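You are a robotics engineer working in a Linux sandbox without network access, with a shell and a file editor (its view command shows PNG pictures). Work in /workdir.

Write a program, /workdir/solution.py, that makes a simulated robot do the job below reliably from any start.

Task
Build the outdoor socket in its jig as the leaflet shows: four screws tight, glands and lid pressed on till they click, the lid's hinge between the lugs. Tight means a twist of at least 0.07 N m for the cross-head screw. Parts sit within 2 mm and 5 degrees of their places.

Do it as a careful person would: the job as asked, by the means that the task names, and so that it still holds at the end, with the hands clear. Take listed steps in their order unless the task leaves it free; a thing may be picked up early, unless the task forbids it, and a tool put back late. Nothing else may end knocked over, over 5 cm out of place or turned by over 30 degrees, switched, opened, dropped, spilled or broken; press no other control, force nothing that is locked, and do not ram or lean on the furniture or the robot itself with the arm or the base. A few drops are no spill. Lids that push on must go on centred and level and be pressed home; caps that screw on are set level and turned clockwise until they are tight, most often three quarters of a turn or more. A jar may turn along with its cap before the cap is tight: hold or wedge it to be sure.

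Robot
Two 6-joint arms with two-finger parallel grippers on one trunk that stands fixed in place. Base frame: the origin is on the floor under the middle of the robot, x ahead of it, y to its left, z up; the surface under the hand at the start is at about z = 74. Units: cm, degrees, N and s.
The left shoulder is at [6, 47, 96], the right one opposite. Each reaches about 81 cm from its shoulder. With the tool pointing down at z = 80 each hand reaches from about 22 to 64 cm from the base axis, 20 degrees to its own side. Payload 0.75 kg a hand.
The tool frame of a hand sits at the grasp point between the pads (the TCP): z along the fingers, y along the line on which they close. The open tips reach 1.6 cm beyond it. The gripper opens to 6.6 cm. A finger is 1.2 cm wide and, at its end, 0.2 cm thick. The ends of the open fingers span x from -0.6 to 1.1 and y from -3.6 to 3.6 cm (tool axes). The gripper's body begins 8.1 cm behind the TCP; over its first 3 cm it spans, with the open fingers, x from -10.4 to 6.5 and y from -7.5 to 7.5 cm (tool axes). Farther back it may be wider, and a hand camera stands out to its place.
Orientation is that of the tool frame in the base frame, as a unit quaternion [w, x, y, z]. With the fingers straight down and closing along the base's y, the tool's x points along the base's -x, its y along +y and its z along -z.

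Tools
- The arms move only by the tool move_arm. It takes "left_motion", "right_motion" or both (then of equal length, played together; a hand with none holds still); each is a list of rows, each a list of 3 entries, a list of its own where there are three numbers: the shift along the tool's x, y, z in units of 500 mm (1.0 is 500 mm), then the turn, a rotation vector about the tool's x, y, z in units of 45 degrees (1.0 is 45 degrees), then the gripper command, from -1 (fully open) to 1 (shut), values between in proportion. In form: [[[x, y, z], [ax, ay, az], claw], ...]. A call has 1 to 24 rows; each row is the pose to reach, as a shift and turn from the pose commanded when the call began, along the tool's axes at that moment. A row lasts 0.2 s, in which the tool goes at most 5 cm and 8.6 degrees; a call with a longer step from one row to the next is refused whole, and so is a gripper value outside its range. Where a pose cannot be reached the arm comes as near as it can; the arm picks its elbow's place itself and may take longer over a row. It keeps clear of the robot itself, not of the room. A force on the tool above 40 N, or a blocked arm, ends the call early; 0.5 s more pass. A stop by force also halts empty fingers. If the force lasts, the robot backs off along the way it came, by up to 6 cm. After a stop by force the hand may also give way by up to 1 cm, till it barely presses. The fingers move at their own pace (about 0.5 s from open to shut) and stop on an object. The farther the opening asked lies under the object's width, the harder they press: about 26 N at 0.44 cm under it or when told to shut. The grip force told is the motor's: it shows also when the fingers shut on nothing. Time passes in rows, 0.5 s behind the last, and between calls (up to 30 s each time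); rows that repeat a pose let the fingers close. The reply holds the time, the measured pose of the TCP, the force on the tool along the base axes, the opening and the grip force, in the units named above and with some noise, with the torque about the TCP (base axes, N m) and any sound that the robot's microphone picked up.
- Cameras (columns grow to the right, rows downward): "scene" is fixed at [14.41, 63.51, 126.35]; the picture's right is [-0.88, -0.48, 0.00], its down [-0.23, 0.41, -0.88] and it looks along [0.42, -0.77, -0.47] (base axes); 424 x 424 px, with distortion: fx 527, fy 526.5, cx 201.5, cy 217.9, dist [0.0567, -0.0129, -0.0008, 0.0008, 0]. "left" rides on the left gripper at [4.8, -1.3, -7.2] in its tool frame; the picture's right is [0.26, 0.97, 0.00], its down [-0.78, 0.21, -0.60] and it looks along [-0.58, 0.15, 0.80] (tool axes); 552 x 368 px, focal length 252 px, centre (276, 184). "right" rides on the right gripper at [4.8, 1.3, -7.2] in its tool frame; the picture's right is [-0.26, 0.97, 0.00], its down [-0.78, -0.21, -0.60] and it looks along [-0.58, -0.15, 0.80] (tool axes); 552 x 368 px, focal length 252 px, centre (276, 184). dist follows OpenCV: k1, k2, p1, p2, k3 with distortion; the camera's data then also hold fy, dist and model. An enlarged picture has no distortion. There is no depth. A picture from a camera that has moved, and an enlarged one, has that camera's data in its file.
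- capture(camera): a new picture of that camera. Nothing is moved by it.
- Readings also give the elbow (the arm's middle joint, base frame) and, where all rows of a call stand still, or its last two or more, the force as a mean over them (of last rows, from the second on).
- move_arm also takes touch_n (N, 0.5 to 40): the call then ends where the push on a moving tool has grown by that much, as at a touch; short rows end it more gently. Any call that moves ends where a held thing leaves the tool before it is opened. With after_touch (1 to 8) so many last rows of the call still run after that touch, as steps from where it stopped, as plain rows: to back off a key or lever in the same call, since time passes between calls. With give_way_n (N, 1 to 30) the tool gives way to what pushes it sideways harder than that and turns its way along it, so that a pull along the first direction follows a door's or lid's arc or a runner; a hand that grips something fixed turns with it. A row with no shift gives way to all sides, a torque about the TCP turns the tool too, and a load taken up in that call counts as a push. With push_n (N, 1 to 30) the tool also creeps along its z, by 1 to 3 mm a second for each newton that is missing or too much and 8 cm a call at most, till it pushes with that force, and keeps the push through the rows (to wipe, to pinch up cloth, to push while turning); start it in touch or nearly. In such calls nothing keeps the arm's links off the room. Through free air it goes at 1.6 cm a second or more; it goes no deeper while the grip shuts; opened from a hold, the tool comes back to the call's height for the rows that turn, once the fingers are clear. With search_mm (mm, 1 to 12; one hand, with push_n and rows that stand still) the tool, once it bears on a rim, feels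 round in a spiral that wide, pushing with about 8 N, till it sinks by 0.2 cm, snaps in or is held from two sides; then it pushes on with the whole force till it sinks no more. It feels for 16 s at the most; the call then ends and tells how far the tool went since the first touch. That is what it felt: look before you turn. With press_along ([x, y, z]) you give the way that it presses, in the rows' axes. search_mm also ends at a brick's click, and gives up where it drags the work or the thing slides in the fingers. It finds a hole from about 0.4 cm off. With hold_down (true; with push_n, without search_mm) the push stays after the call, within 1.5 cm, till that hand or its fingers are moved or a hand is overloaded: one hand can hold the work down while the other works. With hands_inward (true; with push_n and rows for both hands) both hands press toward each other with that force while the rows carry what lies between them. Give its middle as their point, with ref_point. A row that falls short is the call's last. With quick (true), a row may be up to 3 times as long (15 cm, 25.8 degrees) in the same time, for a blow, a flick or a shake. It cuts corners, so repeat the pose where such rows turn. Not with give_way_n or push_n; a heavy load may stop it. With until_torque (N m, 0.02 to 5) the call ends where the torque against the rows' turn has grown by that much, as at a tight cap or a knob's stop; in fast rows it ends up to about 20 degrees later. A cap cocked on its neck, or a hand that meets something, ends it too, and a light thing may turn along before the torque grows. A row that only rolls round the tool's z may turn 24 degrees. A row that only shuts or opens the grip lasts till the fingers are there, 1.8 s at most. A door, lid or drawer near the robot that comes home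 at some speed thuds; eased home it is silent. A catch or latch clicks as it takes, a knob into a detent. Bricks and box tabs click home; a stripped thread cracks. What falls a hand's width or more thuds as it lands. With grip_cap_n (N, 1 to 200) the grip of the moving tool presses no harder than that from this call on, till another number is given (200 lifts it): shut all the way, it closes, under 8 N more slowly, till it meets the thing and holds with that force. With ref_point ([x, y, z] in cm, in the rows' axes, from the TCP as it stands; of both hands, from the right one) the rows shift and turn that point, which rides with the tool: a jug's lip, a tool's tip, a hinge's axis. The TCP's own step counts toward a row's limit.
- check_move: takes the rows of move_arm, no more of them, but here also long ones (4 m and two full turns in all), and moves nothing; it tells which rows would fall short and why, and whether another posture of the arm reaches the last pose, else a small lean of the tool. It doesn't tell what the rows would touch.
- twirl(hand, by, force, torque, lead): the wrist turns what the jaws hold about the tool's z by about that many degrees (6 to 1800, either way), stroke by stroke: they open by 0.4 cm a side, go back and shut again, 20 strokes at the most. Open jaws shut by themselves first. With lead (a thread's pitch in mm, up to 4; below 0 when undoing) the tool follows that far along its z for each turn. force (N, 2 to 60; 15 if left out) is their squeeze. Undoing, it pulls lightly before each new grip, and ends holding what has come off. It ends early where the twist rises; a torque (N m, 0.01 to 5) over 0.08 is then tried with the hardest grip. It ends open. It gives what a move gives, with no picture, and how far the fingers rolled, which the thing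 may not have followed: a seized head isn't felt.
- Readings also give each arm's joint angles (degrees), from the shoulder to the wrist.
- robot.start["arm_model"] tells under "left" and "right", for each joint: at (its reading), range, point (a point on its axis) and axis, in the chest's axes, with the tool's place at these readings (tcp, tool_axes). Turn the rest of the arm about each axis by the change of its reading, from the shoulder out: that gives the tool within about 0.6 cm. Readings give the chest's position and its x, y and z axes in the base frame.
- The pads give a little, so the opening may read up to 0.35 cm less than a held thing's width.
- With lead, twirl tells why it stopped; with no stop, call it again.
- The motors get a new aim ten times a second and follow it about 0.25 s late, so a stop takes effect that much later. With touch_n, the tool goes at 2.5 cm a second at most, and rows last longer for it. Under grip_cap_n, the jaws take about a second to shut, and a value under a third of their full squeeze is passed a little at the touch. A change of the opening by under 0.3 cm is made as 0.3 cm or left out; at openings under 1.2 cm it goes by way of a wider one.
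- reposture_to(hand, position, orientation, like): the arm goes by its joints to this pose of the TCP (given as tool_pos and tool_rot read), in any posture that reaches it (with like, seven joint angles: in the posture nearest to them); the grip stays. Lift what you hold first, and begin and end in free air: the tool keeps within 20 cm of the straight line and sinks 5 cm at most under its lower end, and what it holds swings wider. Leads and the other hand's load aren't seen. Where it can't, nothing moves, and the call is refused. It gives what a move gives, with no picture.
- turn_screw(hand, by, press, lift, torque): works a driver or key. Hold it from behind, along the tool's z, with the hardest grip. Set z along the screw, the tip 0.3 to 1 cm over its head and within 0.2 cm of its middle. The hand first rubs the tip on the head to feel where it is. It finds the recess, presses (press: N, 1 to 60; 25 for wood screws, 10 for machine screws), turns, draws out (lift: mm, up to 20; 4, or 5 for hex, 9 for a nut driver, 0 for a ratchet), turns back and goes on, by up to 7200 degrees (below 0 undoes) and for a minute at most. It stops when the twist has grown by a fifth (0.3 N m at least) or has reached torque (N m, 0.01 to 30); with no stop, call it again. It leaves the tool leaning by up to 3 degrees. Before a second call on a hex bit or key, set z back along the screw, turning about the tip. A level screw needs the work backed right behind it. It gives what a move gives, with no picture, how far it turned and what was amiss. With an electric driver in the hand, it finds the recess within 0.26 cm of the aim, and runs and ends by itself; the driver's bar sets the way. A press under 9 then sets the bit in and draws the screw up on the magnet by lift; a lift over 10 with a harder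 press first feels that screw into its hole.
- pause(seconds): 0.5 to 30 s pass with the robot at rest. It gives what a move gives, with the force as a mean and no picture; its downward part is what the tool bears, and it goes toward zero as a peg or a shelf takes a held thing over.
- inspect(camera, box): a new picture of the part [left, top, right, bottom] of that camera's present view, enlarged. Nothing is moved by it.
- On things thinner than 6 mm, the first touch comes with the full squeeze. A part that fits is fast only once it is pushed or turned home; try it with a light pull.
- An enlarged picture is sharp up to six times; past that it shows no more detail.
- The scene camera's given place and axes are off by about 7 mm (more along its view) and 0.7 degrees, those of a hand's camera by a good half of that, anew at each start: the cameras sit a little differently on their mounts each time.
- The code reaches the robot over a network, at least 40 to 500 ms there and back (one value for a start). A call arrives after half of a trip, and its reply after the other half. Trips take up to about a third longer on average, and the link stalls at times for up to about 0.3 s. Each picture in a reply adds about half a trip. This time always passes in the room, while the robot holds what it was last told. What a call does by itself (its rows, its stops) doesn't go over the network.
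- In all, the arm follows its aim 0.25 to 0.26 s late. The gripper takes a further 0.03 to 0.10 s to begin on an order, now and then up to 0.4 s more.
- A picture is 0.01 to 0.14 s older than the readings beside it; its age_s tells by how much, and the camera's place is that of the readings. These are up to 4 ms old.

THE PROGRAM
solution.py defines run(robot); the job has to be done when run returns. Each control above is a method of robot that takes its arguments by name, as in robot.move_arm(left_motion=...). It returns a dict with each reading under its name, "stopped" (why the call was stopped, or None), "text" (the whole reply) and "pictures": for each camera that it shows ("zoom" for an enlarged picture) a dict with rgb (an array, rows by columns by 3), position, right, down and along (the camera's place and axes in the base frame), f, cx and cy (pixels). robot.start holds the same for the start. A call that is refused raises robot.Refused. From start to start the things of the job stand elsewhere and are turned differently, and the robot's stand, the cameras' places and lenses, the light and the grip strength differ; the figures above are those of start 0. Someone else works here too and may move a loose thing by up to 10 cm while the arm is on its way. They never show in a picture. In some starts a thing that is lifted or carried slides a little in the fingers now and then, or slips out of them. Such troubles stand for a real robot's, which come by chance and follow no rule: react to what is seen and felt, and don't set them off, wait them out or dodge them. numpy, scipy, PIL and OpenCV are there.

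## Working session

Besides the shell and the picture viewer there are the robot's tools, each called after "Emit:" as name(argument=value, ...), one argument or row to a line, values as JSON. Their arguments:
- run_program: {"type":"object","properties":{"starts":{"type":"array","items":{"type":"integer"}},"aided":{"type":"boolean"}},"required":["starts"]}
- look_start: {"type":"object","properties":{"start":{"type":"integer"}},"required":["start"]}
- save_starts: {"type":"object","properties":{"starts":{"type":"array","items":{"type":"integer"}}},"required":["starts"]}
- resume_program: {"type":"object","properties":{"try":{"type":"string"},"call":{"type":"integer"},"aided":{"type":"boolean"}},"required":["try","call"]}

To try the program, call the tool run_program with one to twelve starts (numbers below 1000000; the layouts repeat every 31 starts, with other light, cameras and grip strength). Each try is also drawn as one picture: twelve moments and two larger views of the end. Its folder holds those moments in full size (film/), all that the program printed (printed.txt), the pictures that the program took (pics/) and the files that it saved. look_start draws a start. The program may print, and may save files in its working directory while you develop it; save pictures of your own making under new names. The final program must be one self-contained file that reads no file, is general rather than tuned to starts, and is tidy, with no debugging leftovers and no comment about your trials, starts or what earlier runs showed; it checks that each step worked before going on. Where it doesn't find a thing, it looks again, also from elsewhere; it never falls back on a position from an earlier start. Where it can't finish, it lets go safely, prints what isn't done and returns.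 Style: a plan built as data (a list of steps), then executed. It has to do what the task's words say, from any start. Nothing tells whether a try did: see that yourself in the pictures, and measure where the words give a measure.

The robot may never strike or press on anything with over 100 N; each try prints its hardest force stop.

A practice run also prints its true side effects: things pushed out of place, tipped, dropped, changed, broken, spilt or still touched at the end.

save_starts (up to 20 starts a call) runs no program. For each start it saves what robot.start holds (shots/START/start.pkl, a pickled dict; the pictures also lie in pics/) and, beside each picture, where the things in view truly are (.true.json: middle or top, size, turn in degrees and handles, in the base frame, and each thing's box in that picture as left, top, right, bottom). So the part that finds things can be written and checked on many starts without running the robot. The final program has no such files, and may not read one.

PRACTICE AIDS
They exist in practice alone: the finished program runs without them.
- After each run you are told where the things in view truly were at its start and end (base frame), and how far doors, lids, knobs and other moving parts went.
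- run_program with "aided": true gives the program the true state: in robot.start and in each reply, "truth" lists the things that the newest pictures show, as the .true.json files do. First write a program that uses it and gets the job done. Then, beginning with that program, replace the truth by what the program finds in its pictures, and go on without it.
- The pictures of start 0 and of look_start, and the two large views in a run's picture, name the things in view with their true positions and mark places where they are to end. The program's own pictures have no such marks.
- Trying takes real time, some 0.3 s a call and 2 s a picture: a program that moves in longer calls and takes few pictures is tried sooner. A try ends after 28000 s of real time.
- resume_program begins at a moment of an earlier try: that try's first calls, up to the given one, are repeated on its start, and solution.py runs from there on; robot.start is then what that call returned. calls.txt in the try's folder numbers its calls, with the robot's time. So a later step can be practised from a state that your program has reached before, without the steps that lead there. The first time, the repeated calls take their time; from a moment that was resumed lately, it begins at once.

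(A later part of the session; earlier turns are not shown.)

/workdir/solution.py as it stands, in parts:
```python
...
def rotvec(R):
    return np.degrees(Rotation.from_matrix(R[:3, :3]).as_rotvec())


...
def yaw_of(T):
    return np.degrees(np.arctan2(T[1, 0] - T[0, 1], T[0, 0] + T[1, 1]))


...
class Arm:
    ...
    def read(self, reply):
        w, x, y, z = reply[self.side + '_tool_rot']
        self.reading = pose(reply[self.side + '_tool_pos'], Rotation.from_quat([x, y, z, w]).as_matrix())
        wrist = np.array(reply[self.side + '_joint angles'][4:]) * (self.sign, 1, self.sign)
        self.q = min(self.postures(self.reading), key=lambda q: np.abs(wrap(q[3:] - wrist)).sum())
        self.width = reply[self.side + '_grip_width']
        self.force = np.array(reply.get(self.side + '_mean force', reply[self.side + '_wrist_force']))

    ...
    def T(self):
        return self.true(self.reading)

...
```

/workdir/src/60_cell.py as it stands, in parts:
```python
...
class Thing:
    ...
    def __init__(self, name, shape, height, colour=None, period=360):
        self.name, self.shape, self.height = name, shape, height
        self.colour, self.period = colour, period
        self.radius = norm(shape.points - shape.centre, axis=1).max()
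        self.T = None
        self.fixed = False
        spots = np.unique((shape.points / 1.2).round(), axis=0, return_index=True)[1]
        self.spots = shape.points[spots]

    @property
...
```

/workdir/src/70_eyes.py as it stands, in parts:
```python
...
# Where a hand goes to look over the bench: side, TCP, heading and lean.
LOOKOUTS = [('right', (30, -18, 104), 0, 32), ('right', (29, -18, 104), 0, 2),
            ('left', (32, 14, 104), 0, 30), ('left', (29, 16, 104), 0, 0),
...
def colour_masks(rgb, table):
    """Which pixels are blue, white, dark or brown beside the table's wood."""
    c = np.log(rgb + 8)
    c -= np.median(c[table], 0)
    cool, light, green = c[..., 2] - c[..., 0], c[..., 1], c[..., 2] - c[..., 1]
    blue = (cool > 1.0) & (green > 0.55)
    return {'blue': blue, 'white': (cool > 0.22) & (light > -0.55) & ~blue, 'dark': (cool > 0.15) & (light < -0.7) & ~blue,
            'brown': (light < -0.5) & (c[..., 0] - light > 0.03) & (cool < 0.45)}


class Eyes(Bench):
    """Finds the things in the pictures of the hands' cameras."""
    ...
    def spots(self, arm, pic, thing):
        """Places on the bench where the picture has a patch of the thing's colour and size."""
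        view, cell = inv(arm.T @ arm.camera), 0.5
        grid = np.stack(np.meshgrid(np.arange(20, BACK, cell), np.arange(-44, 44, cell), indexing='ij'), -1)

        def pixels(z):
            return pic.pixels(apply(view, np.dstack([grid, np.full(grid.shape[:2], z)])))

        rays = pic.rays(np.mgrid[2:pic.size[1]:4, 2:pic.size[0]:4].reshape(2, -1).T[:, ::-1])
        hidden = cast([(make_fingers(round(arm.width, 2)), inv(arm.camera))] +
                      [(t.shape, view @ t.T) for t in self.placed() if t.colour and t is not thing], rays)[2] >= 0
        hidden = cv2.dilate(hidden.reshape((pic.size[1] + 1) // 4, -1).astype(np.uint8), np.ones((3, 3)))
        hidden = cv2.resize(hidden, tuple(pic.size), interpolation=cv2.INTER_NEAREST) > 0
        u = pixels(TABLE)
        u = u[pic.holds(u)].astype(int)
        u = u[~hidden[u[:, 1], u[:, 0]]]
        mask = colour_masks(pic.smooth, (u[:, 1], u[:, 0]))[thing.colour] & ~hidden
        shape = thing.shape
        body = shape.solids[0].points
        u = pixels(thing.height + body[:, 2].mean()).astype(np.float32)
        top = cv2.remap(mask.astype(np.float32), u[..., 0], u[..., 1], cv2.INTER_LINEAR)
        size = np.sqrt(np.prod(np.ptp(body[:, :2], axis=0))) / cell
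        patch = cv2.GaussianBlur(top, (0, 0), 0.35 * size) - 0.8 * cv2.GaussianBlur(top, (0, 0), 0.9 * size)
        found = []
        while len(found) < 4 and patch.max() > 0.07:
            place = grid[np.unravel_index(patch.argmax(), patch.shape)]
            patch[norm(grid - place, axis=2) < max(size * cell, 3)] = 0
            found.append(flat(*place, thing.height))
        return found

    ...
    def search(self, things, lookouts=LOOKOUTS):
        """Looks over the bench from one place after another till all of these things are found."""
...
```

View /tmp/a.png

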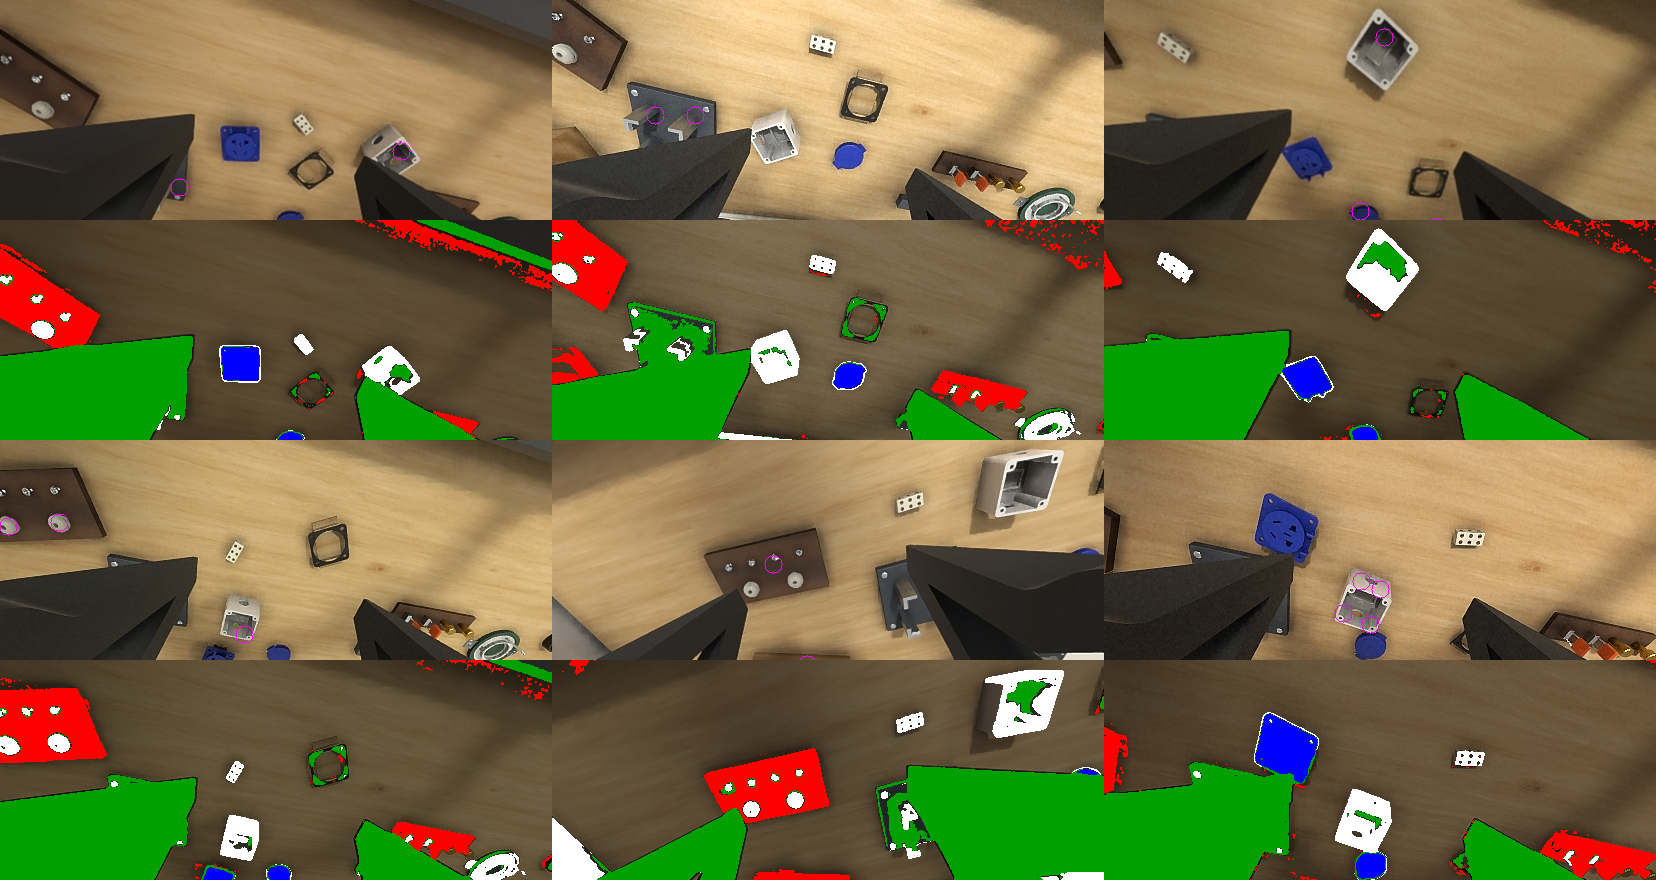

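```bash
cd /workdir; export OMP_NUM_THREADS=1 OPENBLAS_NUM_THREADS=1; python3 - <<'E'
s=open('/workdir/src/70_eyes.py').read()
a=s.index("LOOKOUTS = "); b=s.index("SURE =")
s=s[:a]+'''LOOKOUTS = [('right', (33, -12, 105), 0, 0), ('right', (36, -27, 106), 0, 0), ('left', (33, 12, 105), 0, 0),
            ('left', (38, 25, 104), 0, 0), ('right', (42, -8, 103), 10, 8), ('left', (46, 12, 103), -10, 8),
            ('right', (26, -14, 106), 0, -10), ('left', (25, 20, 106), 0, -10), ('left', (34, 4, 102), -30, 10),
            ('right', (34, -4, 102), 35, 10), ('right', (32, -24, 105), -25, 5), ('left', (34, 26, 104), 25, 5)]
'''+s[b:]
s=s.replace("""'dark': (cool > 0.15) & (light < -0.7) & ~blue,
            'brown'""","""
            'dark': (cool > 0) & (light < -0.55) & ~blue,
            'brown'""").replace("~blue, \n","~blue,\n")
s=s.replace("""        patch = cv2.GaussianBlur(top""","""        top = cv2.morphologyEx(top, cv2.MORPH_CLOSE, np.ones((int(min(size, 10)) | 1,) * 2), borderValue=0)
        patch = cv2.GaussianBlur(top""").replace("len(found) < 4 and patch.max() > 0.07","len(found) < 5 and patch.max() > 0.09")
open('/workdir/src/70_eyes.py','w').write(s)
s=open('/workdir/src/60_cell.py').read()
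s=s.replace("""        spots = np.unique((shape.points / 1.2).round(), axis=0, return_index=True)[1]
        self.spots = shape.points[spots]
""","""        spots = np.vstack([np.linspace(s.a, s.b, 9).reshape(-1, 3) for s in shape.solids])
        self.spots = spots[np.unique((spots / min(1.5, self.radius / 2)).round(), axis=0, return_index=True)[1]]
""")
open('/workdir/src/60_cell.py','w').write(s)
E
cat > dev/e1.py <<'E'
np.set_printoptions(suppress=True,linewidth=200,precision=2)
import pickle,time
def run(robot):
    b=Eyes(robot)
    try: b.search(b.things[:8])
    except Trouble as e: print(e)
    for t in b.things[:8]: print(t.name,None if t.T is None else (t.T[:3,3],round(yaw_of(t.T))))
    for a in b.arms: print(a.shift,rotvec(a.tilt))
    pickle.dump({t.name:t.T for t in b.things},open('found.pkl','wb'))
    print('.'*3000)
E
cat src/[1-7]*.py dev/e1.py > solution.py
```

```text
(no output)
```

Emit:
run_program(
  starts=[1,5,9,28],
)

```text
start 1: the program ran to its end; ended at 32 s after 29 calls; force stops 0; side effects: none; picture: runs/016_start1/film.png
truly, at the start (base frame, cm): large socket box middle [36.8, 33.6, 76.5], turned 61.0 degrees; terminal strip middle [36.1, 18.6, 74.7], turned -125.0 degrees; large gasket middle [44.0, 22.9, 75.4], turned -123.0 degrees; large socket insert middle [40.9, 9.6, 76.2], turned 102.0 degrees; large cable gland middle [43.3, -19.4, 75.5], turned 63.0 degrees; large cable gland middle [40.0, -25.7, 75.5], turned 63.0 degrees; cross-head screw middle [40.4, -15.8, 75.2], turned 63.0 degrees; cross-head screw middle [38.7, -19.0, 75.2], turned 63.0 degrees; cross-head screw middle [37.1, -22.2, 75.2], turned 63.0 degrees; cross-head screw middle [35.4, -25.4, 75.2], turned 63.0 degrees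; large socket lid middle [57.5, 22.8, 74.6], turned 52.0 degrees; screw stand middle [39.8, -21.7, 74.6], turned -117.0 degrees; electric cross screwdriver middle [60.3, -21.0, 89.9], turned -93.0 degrees; way bar (green end pushed in: it drives in; red: o middle [59.9, -21.0, 84.8], slid to 0.5 (shut -0.5, open 0.5); cross screwdriver middle [60.0, -29.3, 84.1], turned -93.0 degrees; electric cross screwdriver shaft middle [60.4, -21.0, 79.5], turned to -0.0 degrees (shut 0.0, open 360.0)
truly, at the end (base frame, cm): large socket box middle [36.8, 33.6, 76.5], turned 61.0 degrees; terminal strip middle [36.1, 18.6, 74.7], turned -125.0 degrees; large gasket middle [44.0, 22.9, 75.4], turned -123.0 degrees; large socket insert middle [40.9, 9.6, 76.2], turned 102.0 degrees; large cable gland middle [43.3, -19.4, 75.5], turned 63.0 degrees; large cable gland middle [40.0, -25.7, 75.5], turned 63.0 degrees; cross-head screw middle [40.4, -15.8, 75.2], turned 63.0 degrees; cross-head screw middle [38.7, -19.0, 75.2], turned 63.0 degrees; cross-head screw middle [37.1, -22.2, 75.2], turned 63.0 degrees; large socket lid middle [57.5, 22.8, 74.6], turned 52.0 degrees; electric cross screwdriver middle [60.3, -21.0, 89.9], turned -93.0 degrees; way bar (green end pushed in: it drives in; red: o middle [59.9, -21.0, 84.8], slid to 0.5 (shut -0.5, open 0.5); gasket rest middle [44.0, 22.9, 74.6], turned -123.0 degrees; screw stand middle [39.8, -21.7, 74.6], turned -117.0 degrees; cross screwdriver middle [60.0, -29.3, 84.1], turned -93.0 degrees; spring clip middle [45.4, 43.4, 77.7], turned -90.0 degrees
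truly, parts that move: way bar (green end pushed in: it drives in; red: o slides from -5 (shut) to 5 (open) mm: 5 at the start, 5 to 5 on the way, 5 at the end; electric cross screwdriver shaft turns from 0 (shut) to 360 (open) degrees: -0 at the start, -0 to -0 on the way, -0 at the end
..............................................................................................................................................................................................................................................................................................................................................................................................................................................................................................................................................................................................................................................................................................................................................................................................................................................................................................................................................................................................................................................................................................................................................................................................................................................................................................................................................................................................................................................................................................................................................................................................................................................................................................................................................................................................................................................................................................................................................................................................................................................................................................................................................................................................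.....................................................................................................................................................................................................................................................................................................................................................................................................

start 5: the program ran to its end; ended at 31 s after 29 calls; force stops 0; side effects: none; picture: runs/016_start5/film.png
truly, at the start (base frame, cm): large socket box middle [51.6, 8.7, 76.5], turned -56.0 degrees; terminal strip middle [65.2, 6.3, 74.7], turned 146.0 degrees; large gasket middle [43.1, 23.2, 75.4], turned -85.0 degrees; large socket insert middle [49.7, 36.6, 76.2], turned -87.0 degrees; large cable gland middle [46.0, -24.7, 75.5], turned 92.0 degrees; large cable gland middle [46.2, -31.9, 75.5], turned 92.0 degrees; large socket lid middle [57.0, 23.2, 74.6], turned -174.0 degrees; gasket rest middle [43.1, 23.2, 74.6], turned -85.0 degrees; electric cross screwdriver middle [59.8, -24.0, 89.9], turned -89.0 degrees; way bar (green end pushed in: it drives in; red: o middle [59.3, -24.0, 84.8], slid to 0.5 (shut -0.5, open 0.5); screw stand middle [44.1, -28.4, 74.6], turned -88.0 degrees; cross screwdriver middle [60.0, -32.4, 84.1], turned -89.0 degrees; electric cross screwdriver shaft middle [59.9, -24.0, 79.5], turned to -0.0 degrees (shut 0.0, open 360.0); spring clip middle [45.4, 43.4, 77.7], turned -90.0 degrees; tool block middle [60.0, -28.3, 77.5], turned -89.0 degrees
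truly, at the end (base frame, cm): large socket box middle [51.6, 8.7, 76.5], turned -56.0 degrees; terminal strip middle [65.2, 6.3, 74.7], turned 146.0 degrees; large gasket middle [43.1, 23.2, 75.4], turned -85.0 degrees; large socket insert middle [49.7, 36.6, 76.2], turned -87.0 degrees; large cable gland middle [46.0, -24.7, 75.5], turned 92.0 degrees; large cable gland middle [46.2, -31.9, 75.5], turned 92.0 degrees; cross-head screw middle [41.7, -23.0, 75.2], turned 92.0 degrees; cross-head screw middle [41.8, -26.6, 75.2], turned 92.0 degrees; cross-head screw middle [41.9, -30.2, 75.2], turned 92.0 degrees; cross-head screw middle [42.0, -33.8, 75.2], turned 92.0 degrees; large socket lid middle [57.0, 23.2, 74.6], turned -174.0 degrees; electric cross screwdriver middle [59.8, -24.0, 89.9], turned -89.0 degrees; gasket rest middle [43.1, 23.2, 74.6], turned -85.0 degrees; cross screwdriver middle [60.0, -32.4, 84.1], turned -89.0 degrees; way bar (green end pushed in: it drives in; red: o middle [59.3, -24.0, 84.8], slid to 0.5 (shut -0.5, open 0.5); spring clip middle [45.4, 43.4, 77.7], turned -90.0 degrees
truly, parts that move: way bar (green end pushed in: it drives in; red: o slides from -5 (shut) to 5 (open) mm: 5 at the start, 5 to 5 on the way, 5 at the end; electric cross screwdriver shaft turns from 0 (shut) to 360 (open) degrees: -0 at the start, -0 to -0 on the way, -0 at the end
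................................................................................................................................................................................................................................................................................................................................................................................................................................................................................................................................................................................................................................................................................................................................................................................................................................................................................................................................................................................................................................................................................................................................................................................................................................................................................................................................................................................................................................................................................................................................................................................................................................................................................................................................................................................................................................................................................................................................................................................................................................................................................................................................................................................................................................................................................................................................................................................................................................................................................................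...................................................................................................

start 9: the program ran to its end; ended at 31 s after 25 calls; force stops 0; side effects: none; picture: runs/016_start9/film.png
truly, at the start (base frame, cm): large socket box middle [41.6, 6.7, 76.5], turned -118.0 degrees; terminal strip middle [46.5, 25.5, 74.7], turned -41.0 degrees; large gasket middle [55.6, 13.3, 75.4], turned -114.0 degrees; large socket insert middle [34.9, -15.0, 76.2], turned 78.0 degrees; large cable gland middle [43.4, -31.7, 75.5], turned 57.0 degrees; large cable gland middle [39.5, -37.7, 75.5], turned 57.0 degrees; cross-head screw middle [40.9, -27.8, 75.2], turned 57.0 degrees; cross-head screw middle [38.9, -30.9, 75.2], turned 57.0 degrees; cross-head screw middle [37.0, -33.9, 75.2], turned 57.0 degrees; cross-head screw middle [35.0, -36.9, 75.2], turned 57.0 degrees; large socket lid middle [59.2, -4.6, 74.6], turned 54.0 degrees; electric cross screwdriver middle [57.5, -32.9, 89.9], turned -88.0 degrees; way bar (green end pushed in: it drives in; red: o middle [57.0, -32.9, 84.8], slid to 0.5 (shut -0.5, open 0.5); screw stand middle [39.7, -33.6, 74.6], turned -123.0 degrees; cross screwdriver middle [57.8, -41.2, 84.1], turned -88.0 degrees; gasket rest middle [55.6, 13.3, 74.6], turned -114.0 degrees
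truly, at the end (base frame, cm): large socket box middle [41.6, 6.7, 76.5], turned -118.0 degrees; terminal strip middle [46.5, 25.5, 74.7], turned -41.0 degrees; large gasket middle [55.6, 13.3, 75.4], turned -114.0 degrees; large socket insert middle [34.9, -15.0, 76.2], turned 78.0 degrees; large cable gland middle [43.4, -31.7, 75.5], turned 57.0 degrees; large cable gland middle [39.5, -37.7, 75.5], turned 57.0 degrees; cross-head screw middle [40.9, -27.8, 75.2], turned 57.0 degrees; cross-head screw middle [38.9, -30.9, 75.2], turned 57.0 degrees; cross-head screw middle [37.0, -33.9, 75.2], turned 57.0 degrees; cross-head screw middle [35.0, -36.9, 75.2], turned 57.0 degrees; large socket lid middle [59.2, -4.6, 74.6], turned 54.0 degrees; electric cross screwdriver middle [57.5, -32.9, 89.9], turned -88.0 degrees; way bar (green end pushed in: it drives in; red: o middle [57.0, -32.9, 84.8], slid to 0.5 (shut -0.5, open 0.5); screw stand middle [39.7, -33.6, 74.6], turned -123.0 degrees; cross screwdriver middle [57.8, -41.2, 84.1], turned -88.0 degrees; electric cross screwdriver shaft middle [57.5, -32.9, 79.5], turned to -0.0 degrees (shut 0.0, open 360.0)
truly, parts that move: way bar (green end pushed in: it drives in; red: o slides from -5 (shut) to 5 (open) mm: 5 at the start, 5 to 5 on the way, 5 at the end; electric cross screwdriver shaft turns from 0 (shut) to 360 (open) degrees: -0 at the start, -0 to -0 on the way, -0 at the end
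................................................................................................................................................................................................................................................................................................................................................................................................................................................................................................................................................................................................................................................................................................................................................................................................................................................................................................................................................................................................................................................................................................................................................................................................................................................................................................................................................................................................................................................................................................................................................................................................................................................................................................................................................................................................................................................................................................................................................................................................................................................................................................................................................................................................................................................................................................................................................................................................................................................................................................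...................................................................................................

start 28: the program ran to its end; ended at 30 s after 30 calls; force stops 0; side effects: none; picture: runs/016_start28/film.png
truly, at the start (base frame, cm): large socket box middle [37.1, 14.8, 76.5], turned 170.0 degrees; terminal strip middle [49.7, 19.9, 74.7], turned -126.0 degrees; large gasket middle [51.5, 31.0, 75.4], turned -114.0 degrees; large socket insert middle [62.2, 7.6, 76.2], turned 164.0 degrees; large cable gland middle [54.9, -20.3, 75.5], turned 93.0 degrees; large cable gland middle [55.3, -27.5, 75.5], turned 93.0 degrees; cross-head screw middle [50.6, -18.8, 75.2], turned 93.0 degrees; cross-head screw middle [50.8, -22.3, 75.2], turned 93.0 degrees; cross-head screw middle [51.0, -25.9, 75.2], turned 93.0 degrees; large socket lid middle [66.5, 21.1, 74.6], turned -119.0 degrees; screw stand middle [53.1, -24.1, 74.6], turned -87.0 degrees; electric cross screwdriver middle [65.9, -22.8, 89.9], turned -93.0 degrees; way bar (green end pushed in: it drives in; red: o middle [65.5, -22.8, 84.8], slid to 0.5 (shut -0.5, open 0.5); cross screwdriver middle [65.6, -31.1, 84.1], turned -93.0 degrees; electric cross screwdriver shaft middle [66.0, -22.8, 79.5], turned to -0.0 degrees (shut 0.0, open 360.0); tool block middle [65.8, -27.0, 77.5], turned -93.0 degrees
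truly, at the end (base frame, cm): large socket box middle [37.1, 14.8, 76.5], turned 170.0 degrees; terminal strip middle [49.7, 19.9, 74.7], turned -126.0 degrees; large gasket middle [51.5, 31.0, 75.4], turned -114.0 degrees; large socket insert middle [62.2, 7.6, 76.2], turned 164.0 degrees; large cable gland middle [54.9, -20.3, 75.5], turned 93.0 degrees; large cable gland middle [55.3, -27.5, 75.5], turned 93.0 degrees; cross-head screw middle [50.6, -18.8, 75.2], turned 93.0 degrees; large socket lid middle [66.5, 21.1, 74.6], turned -119.0 degrees; gasket rest middle [51.5, 31.0, 74.6], turned -114.0 degrees; spring clip middle [50.4, 43.4, 77.7], turned -90.0 degrees; electric cross screwdriver middle [65.9, -22.8, 89.9], turned -93.0 degrees; screw stand middle [53.1, -24.1, 74.6], turned -87.0 degrees; cross screwdriver middle [65.6, -31.1, 84.1], turned -93.0 degrees; spring clip middle [50.4, 47.8, 77.7], turned -90.0 degrees; way bar (green end pushed in: it drives in; red: o middle [65.5, -22.8, 84.8], slid to 0.5 (shut -0.5, open 0.5); terminal cover middle [60.9, 39.5, 75.0], turned -90.0 degrees
truly, parts that move: way bar (green end pushed in: it drives in; red: o slides from -5 (shut) to 5 (open) mm: 5 at the start, 5 to 5 on the way, 5 at the end; electric cross screwdriver shaft turns from 0 (shut) to 360 (open) degrees: -0 at the start, -0 to -0 on the way, -0 at the end
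................................................................................................................................................................................................................................................................................................................................................................................................................................................................................................................................................................................................................................................................................................................................................................................................................................................................................................................................................................................................................................................................................................................................................................................................................................................................................................................................................................................................................................................................................................................................................................................................................................................................................................................................................................................................................................................................................................................................................................................................................................................................................................................................................................................................................................................................................................................................................................................................................................................................................................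...................................................................................................
```

```bash
cd /workdir; ls; wc -l src/*.py dev/*.py; ls runs | tail -12
```

```text
dev
pics
runs
shots
solution.py
src
start0
   96 src/10_geom.py
  136 src/20_shape.py
  209 src/30_vision.py
  114 src/40_parts.py
  216 src/50_arm.py
  151 src/60_cell.py
  185 src/70_eyes.py
   80 dev/base0.py
   10 dev/e1.py
   56 dev/lib.py
   15 dev/m.py
   21 dev/t_find.py
   26 dev/u.py
 1315 total
009_start0
009_start28
010_start0
011_start0
012_start0
013_start0
014_start0
015_start0
016_start1
016_start28
016_start5
016_start9
```

```bash
cd /workdir; cat src/10_geom.py src/20_shape.py
```

```text
"""Builds the outdoor socket in its jig.

Lengths are in cm and angles in degrees.  Poses are 4x4 matrices.  Every part has a
frame that is parallel to the jig's once the part is in place: x toward the lugs,
y along the glands, z up.
"""
import functools
import itertools
import math

import cv2
import numpy as np
from scipy.spatial import ConvexHull, cKDTree
from scipy.spatial.transform import Rotation

inv = np.linalg.inv
norm = np.linalg.norm
X, Y, Z = np.eye(3)
TABLE = 74.0
BACK = 70.5          # the hands keep before this line, behind which the leaflet stands
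CORNERS = [(-1, -1), (-1, 1), (1, 1), (1, -1)]


# ---------------------------------------------------------------- geometry

def rot(vector):
    """Rotation matrix of a rotation vector."""
    return cv2.Rodrigues(np.radians(np.asarray(vector, float)))[0]


def rotvec(R):
    return np.degrees(Rotation.from_matrix(R[:3, :3]).as_rotvec())


def pose(p=(0, 0, 0), R=None):
    T = np.eye(4)
    T[:3, 3] = p
    if R is not None:
        T[:3, :3] = R[:3, :3]
    return T


def turned(vector):
    return pose(R=rot(vector))


def flat(x, y, z, yaw=0.0):
    return pose((x, y, z), rot(Z * yaw))


def apply(T, points):
    return np.asarray(points, float) @ T[:3, :3].T + T[:3, 3]


def unit(v):
    return v / np.maximum(norm(v, axis=-1, keepdims=True), 1e-12)


def wrap(angle, period=360.0):
    return (angle + period / 2) % period - period / 2


def yaw_of(T):
    return np.degrees(np.arctan2(T[1, 0] - T[0, 1], T[0, 0] + T[1, 1]))


def angle_between(a, b):
    return np.degrees(np.arctan2(norm(np.cross(a, b)), a @ b))


def swing(a, b):
    """The smallest rotation that takes direction a to direction b."""
    return rot(unit(np.cross(a, b)) * angle_between(a, b))


def levelled(T, z=None):
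    return flat(T[0, 3], T[1, 3], T[2, 3] if z is None else z, yaw_of(T))


def twist(d):
    """Pose of a six-vector: shift, then rotation vector."""
    return pose(d[:3], rot(d[3:]))


def untwist(T):
    return np.r_[T[:3, 3], rotvec(T)]


def between(A, B, t):
    return A @ twist(untwist(inv(A) @ B) * t)


def pointing(yaw, lean):
    """Tool axes with the fingers down, leaning by `lean` toward the heading `yaw`."""
    return rot(Z * yaw) @ rot(-Y * lean) @ np.diag([-1.0, 1.0, -1.0])


# ---------------------------------------------------------------- shapes

# Where two materials meet, the one that comes first here tells the edge's look:
# weights of log red, green and blue that give a higher sum on its side.
LOOKS = {
    'blue': (-0.7, 0.0, 0.7), 'red': (0.7, -0.7, 0.0), 'yellow': (0.3, 0.3, -0.6),
    'hole': (0.0, -0.3, -0.7), 'black': (-0.6, -0.4, 0.0), 'white': (-0.5, 0.0, 1.2),
    'bright': (0.0, 0.3, 0.7), 'slate': (-0.9, -0.2, 0.2), 'steel': (-0.7, 0.0, 1.1),
    'brown': (-0.2, -0.8, 0.0), 'wood': (0.0, 0.0, 0.0), 'plain': (0.0, 0.0, 0.0),
}
MATERIAL = {name: i for i, name in enumerate(LOOKS)}
LOOK = np.array(list(LOOKS.values()), np.float32)


def ring(radius, n=32, at=(0, 0), phase=0.0):
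    a = np.radians(phase + np.arange(n) * 360 / n)
    return np.c_[np.cos(a), np.sin(a)] * radius + at


def rounded(hx, hy, r=0.0, at=(0, 0), n=5):
    """Outline of a rectangle with round corners, anticlockwise."""
    out = []
    for k, (sx, sy) in enumerate([(1, 1), (-1, 1), (-1, -1), (1, -1)]):
        a = np.radians(90 * k + np.linspace(0, 90, n if r else 1))
        out.append(np.c_[sx * (hx - r) + r * np.cos(a), sy * (hy - r) + r * np.sin(a)])
    return np.vstack(out) + at


def at_height(outline, z):
    return np.c_[outline, np.full(len(outline), z)]


def prism(outline, z0, z1):
    return np.vstack([at_height(outline, z0), at_height(outline, z1)])


def lathe(profile, n=32, at=(0, 0)):
    return np.vstack([at_height(ring(r, n, at), z) for r, z in profile])


def bevelled(hx, hy, z0, z1, r, at=(0, 0)):
    """A block with all of its edges rounded."""
    out = []
    for a in np.radians([0, 30, 60, 85]):
        cut, rise = r * (1 - np.cos(a)), r * (1 - np.sin(a))
        out.append(prism(rounded(hx - cut, hy - cut, r - cut, at, 4), z0 + rise, z1 - rise))
    return np.vstack(out)


class Solid:
    """A convex piece of a shape.  `show`: 0 only hides, 1 gives its outline, 2 creases too."""

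    def __init__(self, points, material, show=2):
        hull = ConvexHull(points)
        self.points = hull.points[hull.vertices]
        self.material, self.show = MATERIAL[material], show
        eq = hull.equations
        self.planes = eq[np.unique(eq.round(5), axis=0, return_index=True)[1]]
        face, k = np.nonzero(hull.neighbors > np.arange(len(eq))[:, None])
        other = hull.neighbors[face, k]
        bend = np.sum(eq[face, :3] * eq[other, :3], 1)
        keep = bend < 0.99999
        face, k, other = face[keep], k[keep], other[keep]
        self.a = hull.points[hull.simplices[face, (k + 1) % 3]]
        self.b = hull.points[hull.simplices[face, (k + 2) % 3]]
        self.faces = eq[face], eq[other]
        self.sharp = bend[keep] < 0.6

    def edges(self, eye):
        """Ends of the edges that may show, a direction across each, and its being a crease."""
        one, two = (f[:, :3] @ eye + f[:, 3] > 0 for f in self.faces)
        crease = one & two & self.sharp & (self.show > 1)
        keep = ((one != two) | crease) & (self.show > 0)
        out = np.where(crease[:, None], self.faces[0][:, :3] - self.faces[1][:, :3],
                       self.faces[0][:, :3] + self.faces[1][:, :3])
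        return self.a[keep], self.b[keep], out[keep], crease[keep]


class Mark:
    """A closed outline on a face.  With a depth it is a hole that one sees through."""

    def __init__(self, outline, z, material, frame=None, depth=0.0, inside=True):
        frame = np.eye(4) if frame is None else frame
        self.a = apply(frame, at_height(outline, z))
        self.b = np.roll(self.a, -1, 0)
        self.up = frame[:3, 2]
        self.out = unit(np.cross(self.b - self.a, self.up))
        self.material, self.depth, self.inside = MATERIAL[material], depth, inside

    def edges(self, eye):
        """Ends of the edges, the direction away from the material, and how far each is sunk."""
        sight = unit(eye - self.a)
        rise = sight @ self.up
        far_wall = (np.sum(sight * self.out, 1) < 0) * self.depth
        keep = rise > 0.3
        if self.depth:
            centre = self.a.mean(0)
            shift = (sight / np.maximum(rise, 0.1)[:, None] - self.up) * self.depth
            moved = self.a + np.where(far_wall[:, None] > 0, shift, -shift)
            keep &= norm(moved - centre, axis=1) < norm(self.a - centre, axis=1)
        out = self.out if self.inside else -self.out
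        return self.a[keep], self.b[keep], out[keep], far_wall[keep]


class Shape:
    """Convex solids and marks in one frame."""

    def __init__(self, solids, marks=()):
        self.solids, self.marks = list(solids), list(marks)
        self.points = np.vstack([s.points for s in self.solids])
        self.low, self.high = self.points.min(0), self.points.max(0)
        self.centre = (self.low + self.high) / 2
        self.planes = np.vstack([s.planes for s in self.solids]).astype(np.float32)
        self.first = np.cumsum([0] + [len(s.planes) for s in self.solids])[:-1]
        self.materials = np.array([s.material for s in self.solids])
        for s in self.solids:
            for one, two in (s.faces, s.faces[::-1]):
                s.sharp &= self.distance((s.a + s.b) / 2 + 0.03 * one[:, :3] - 0.02 * two[:, :3]) > 0

    def cast(self, eye, rays):
        """For each ray eye + t * ray: the first t at which it hits, and the material there."""
        height = self.planes[:, :3] @ eye.astype(np.float32) + self.planes[:, 3]
        rate = self.planes[:, :3] @ rays.T.astype(np.float32)
        rate[rate == 0] = 1e-9
        t = -height[:, None] / rate
        enter = np.maximum.reduceat(np.where(rate < 0, t, -np.inf), self.first)
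        leave = np.minimum.reduceat(np.where(rate > 0, t, np.inf), self.first)
        enter[(enter >= leave) | (enter < 0)] = np.inf
        return enter.min(0), self.materials[enter.argmin(0)]

    def distance(self, points):
        """How far outside the points are (a lower bound near corners; below 0 inside)."""
        height = self.planes[:, :3] @ points.T.astype(np.float32) + self.planes[:, 3:]
        return np.maximum.reduceat(height, self.first).min(0)
```

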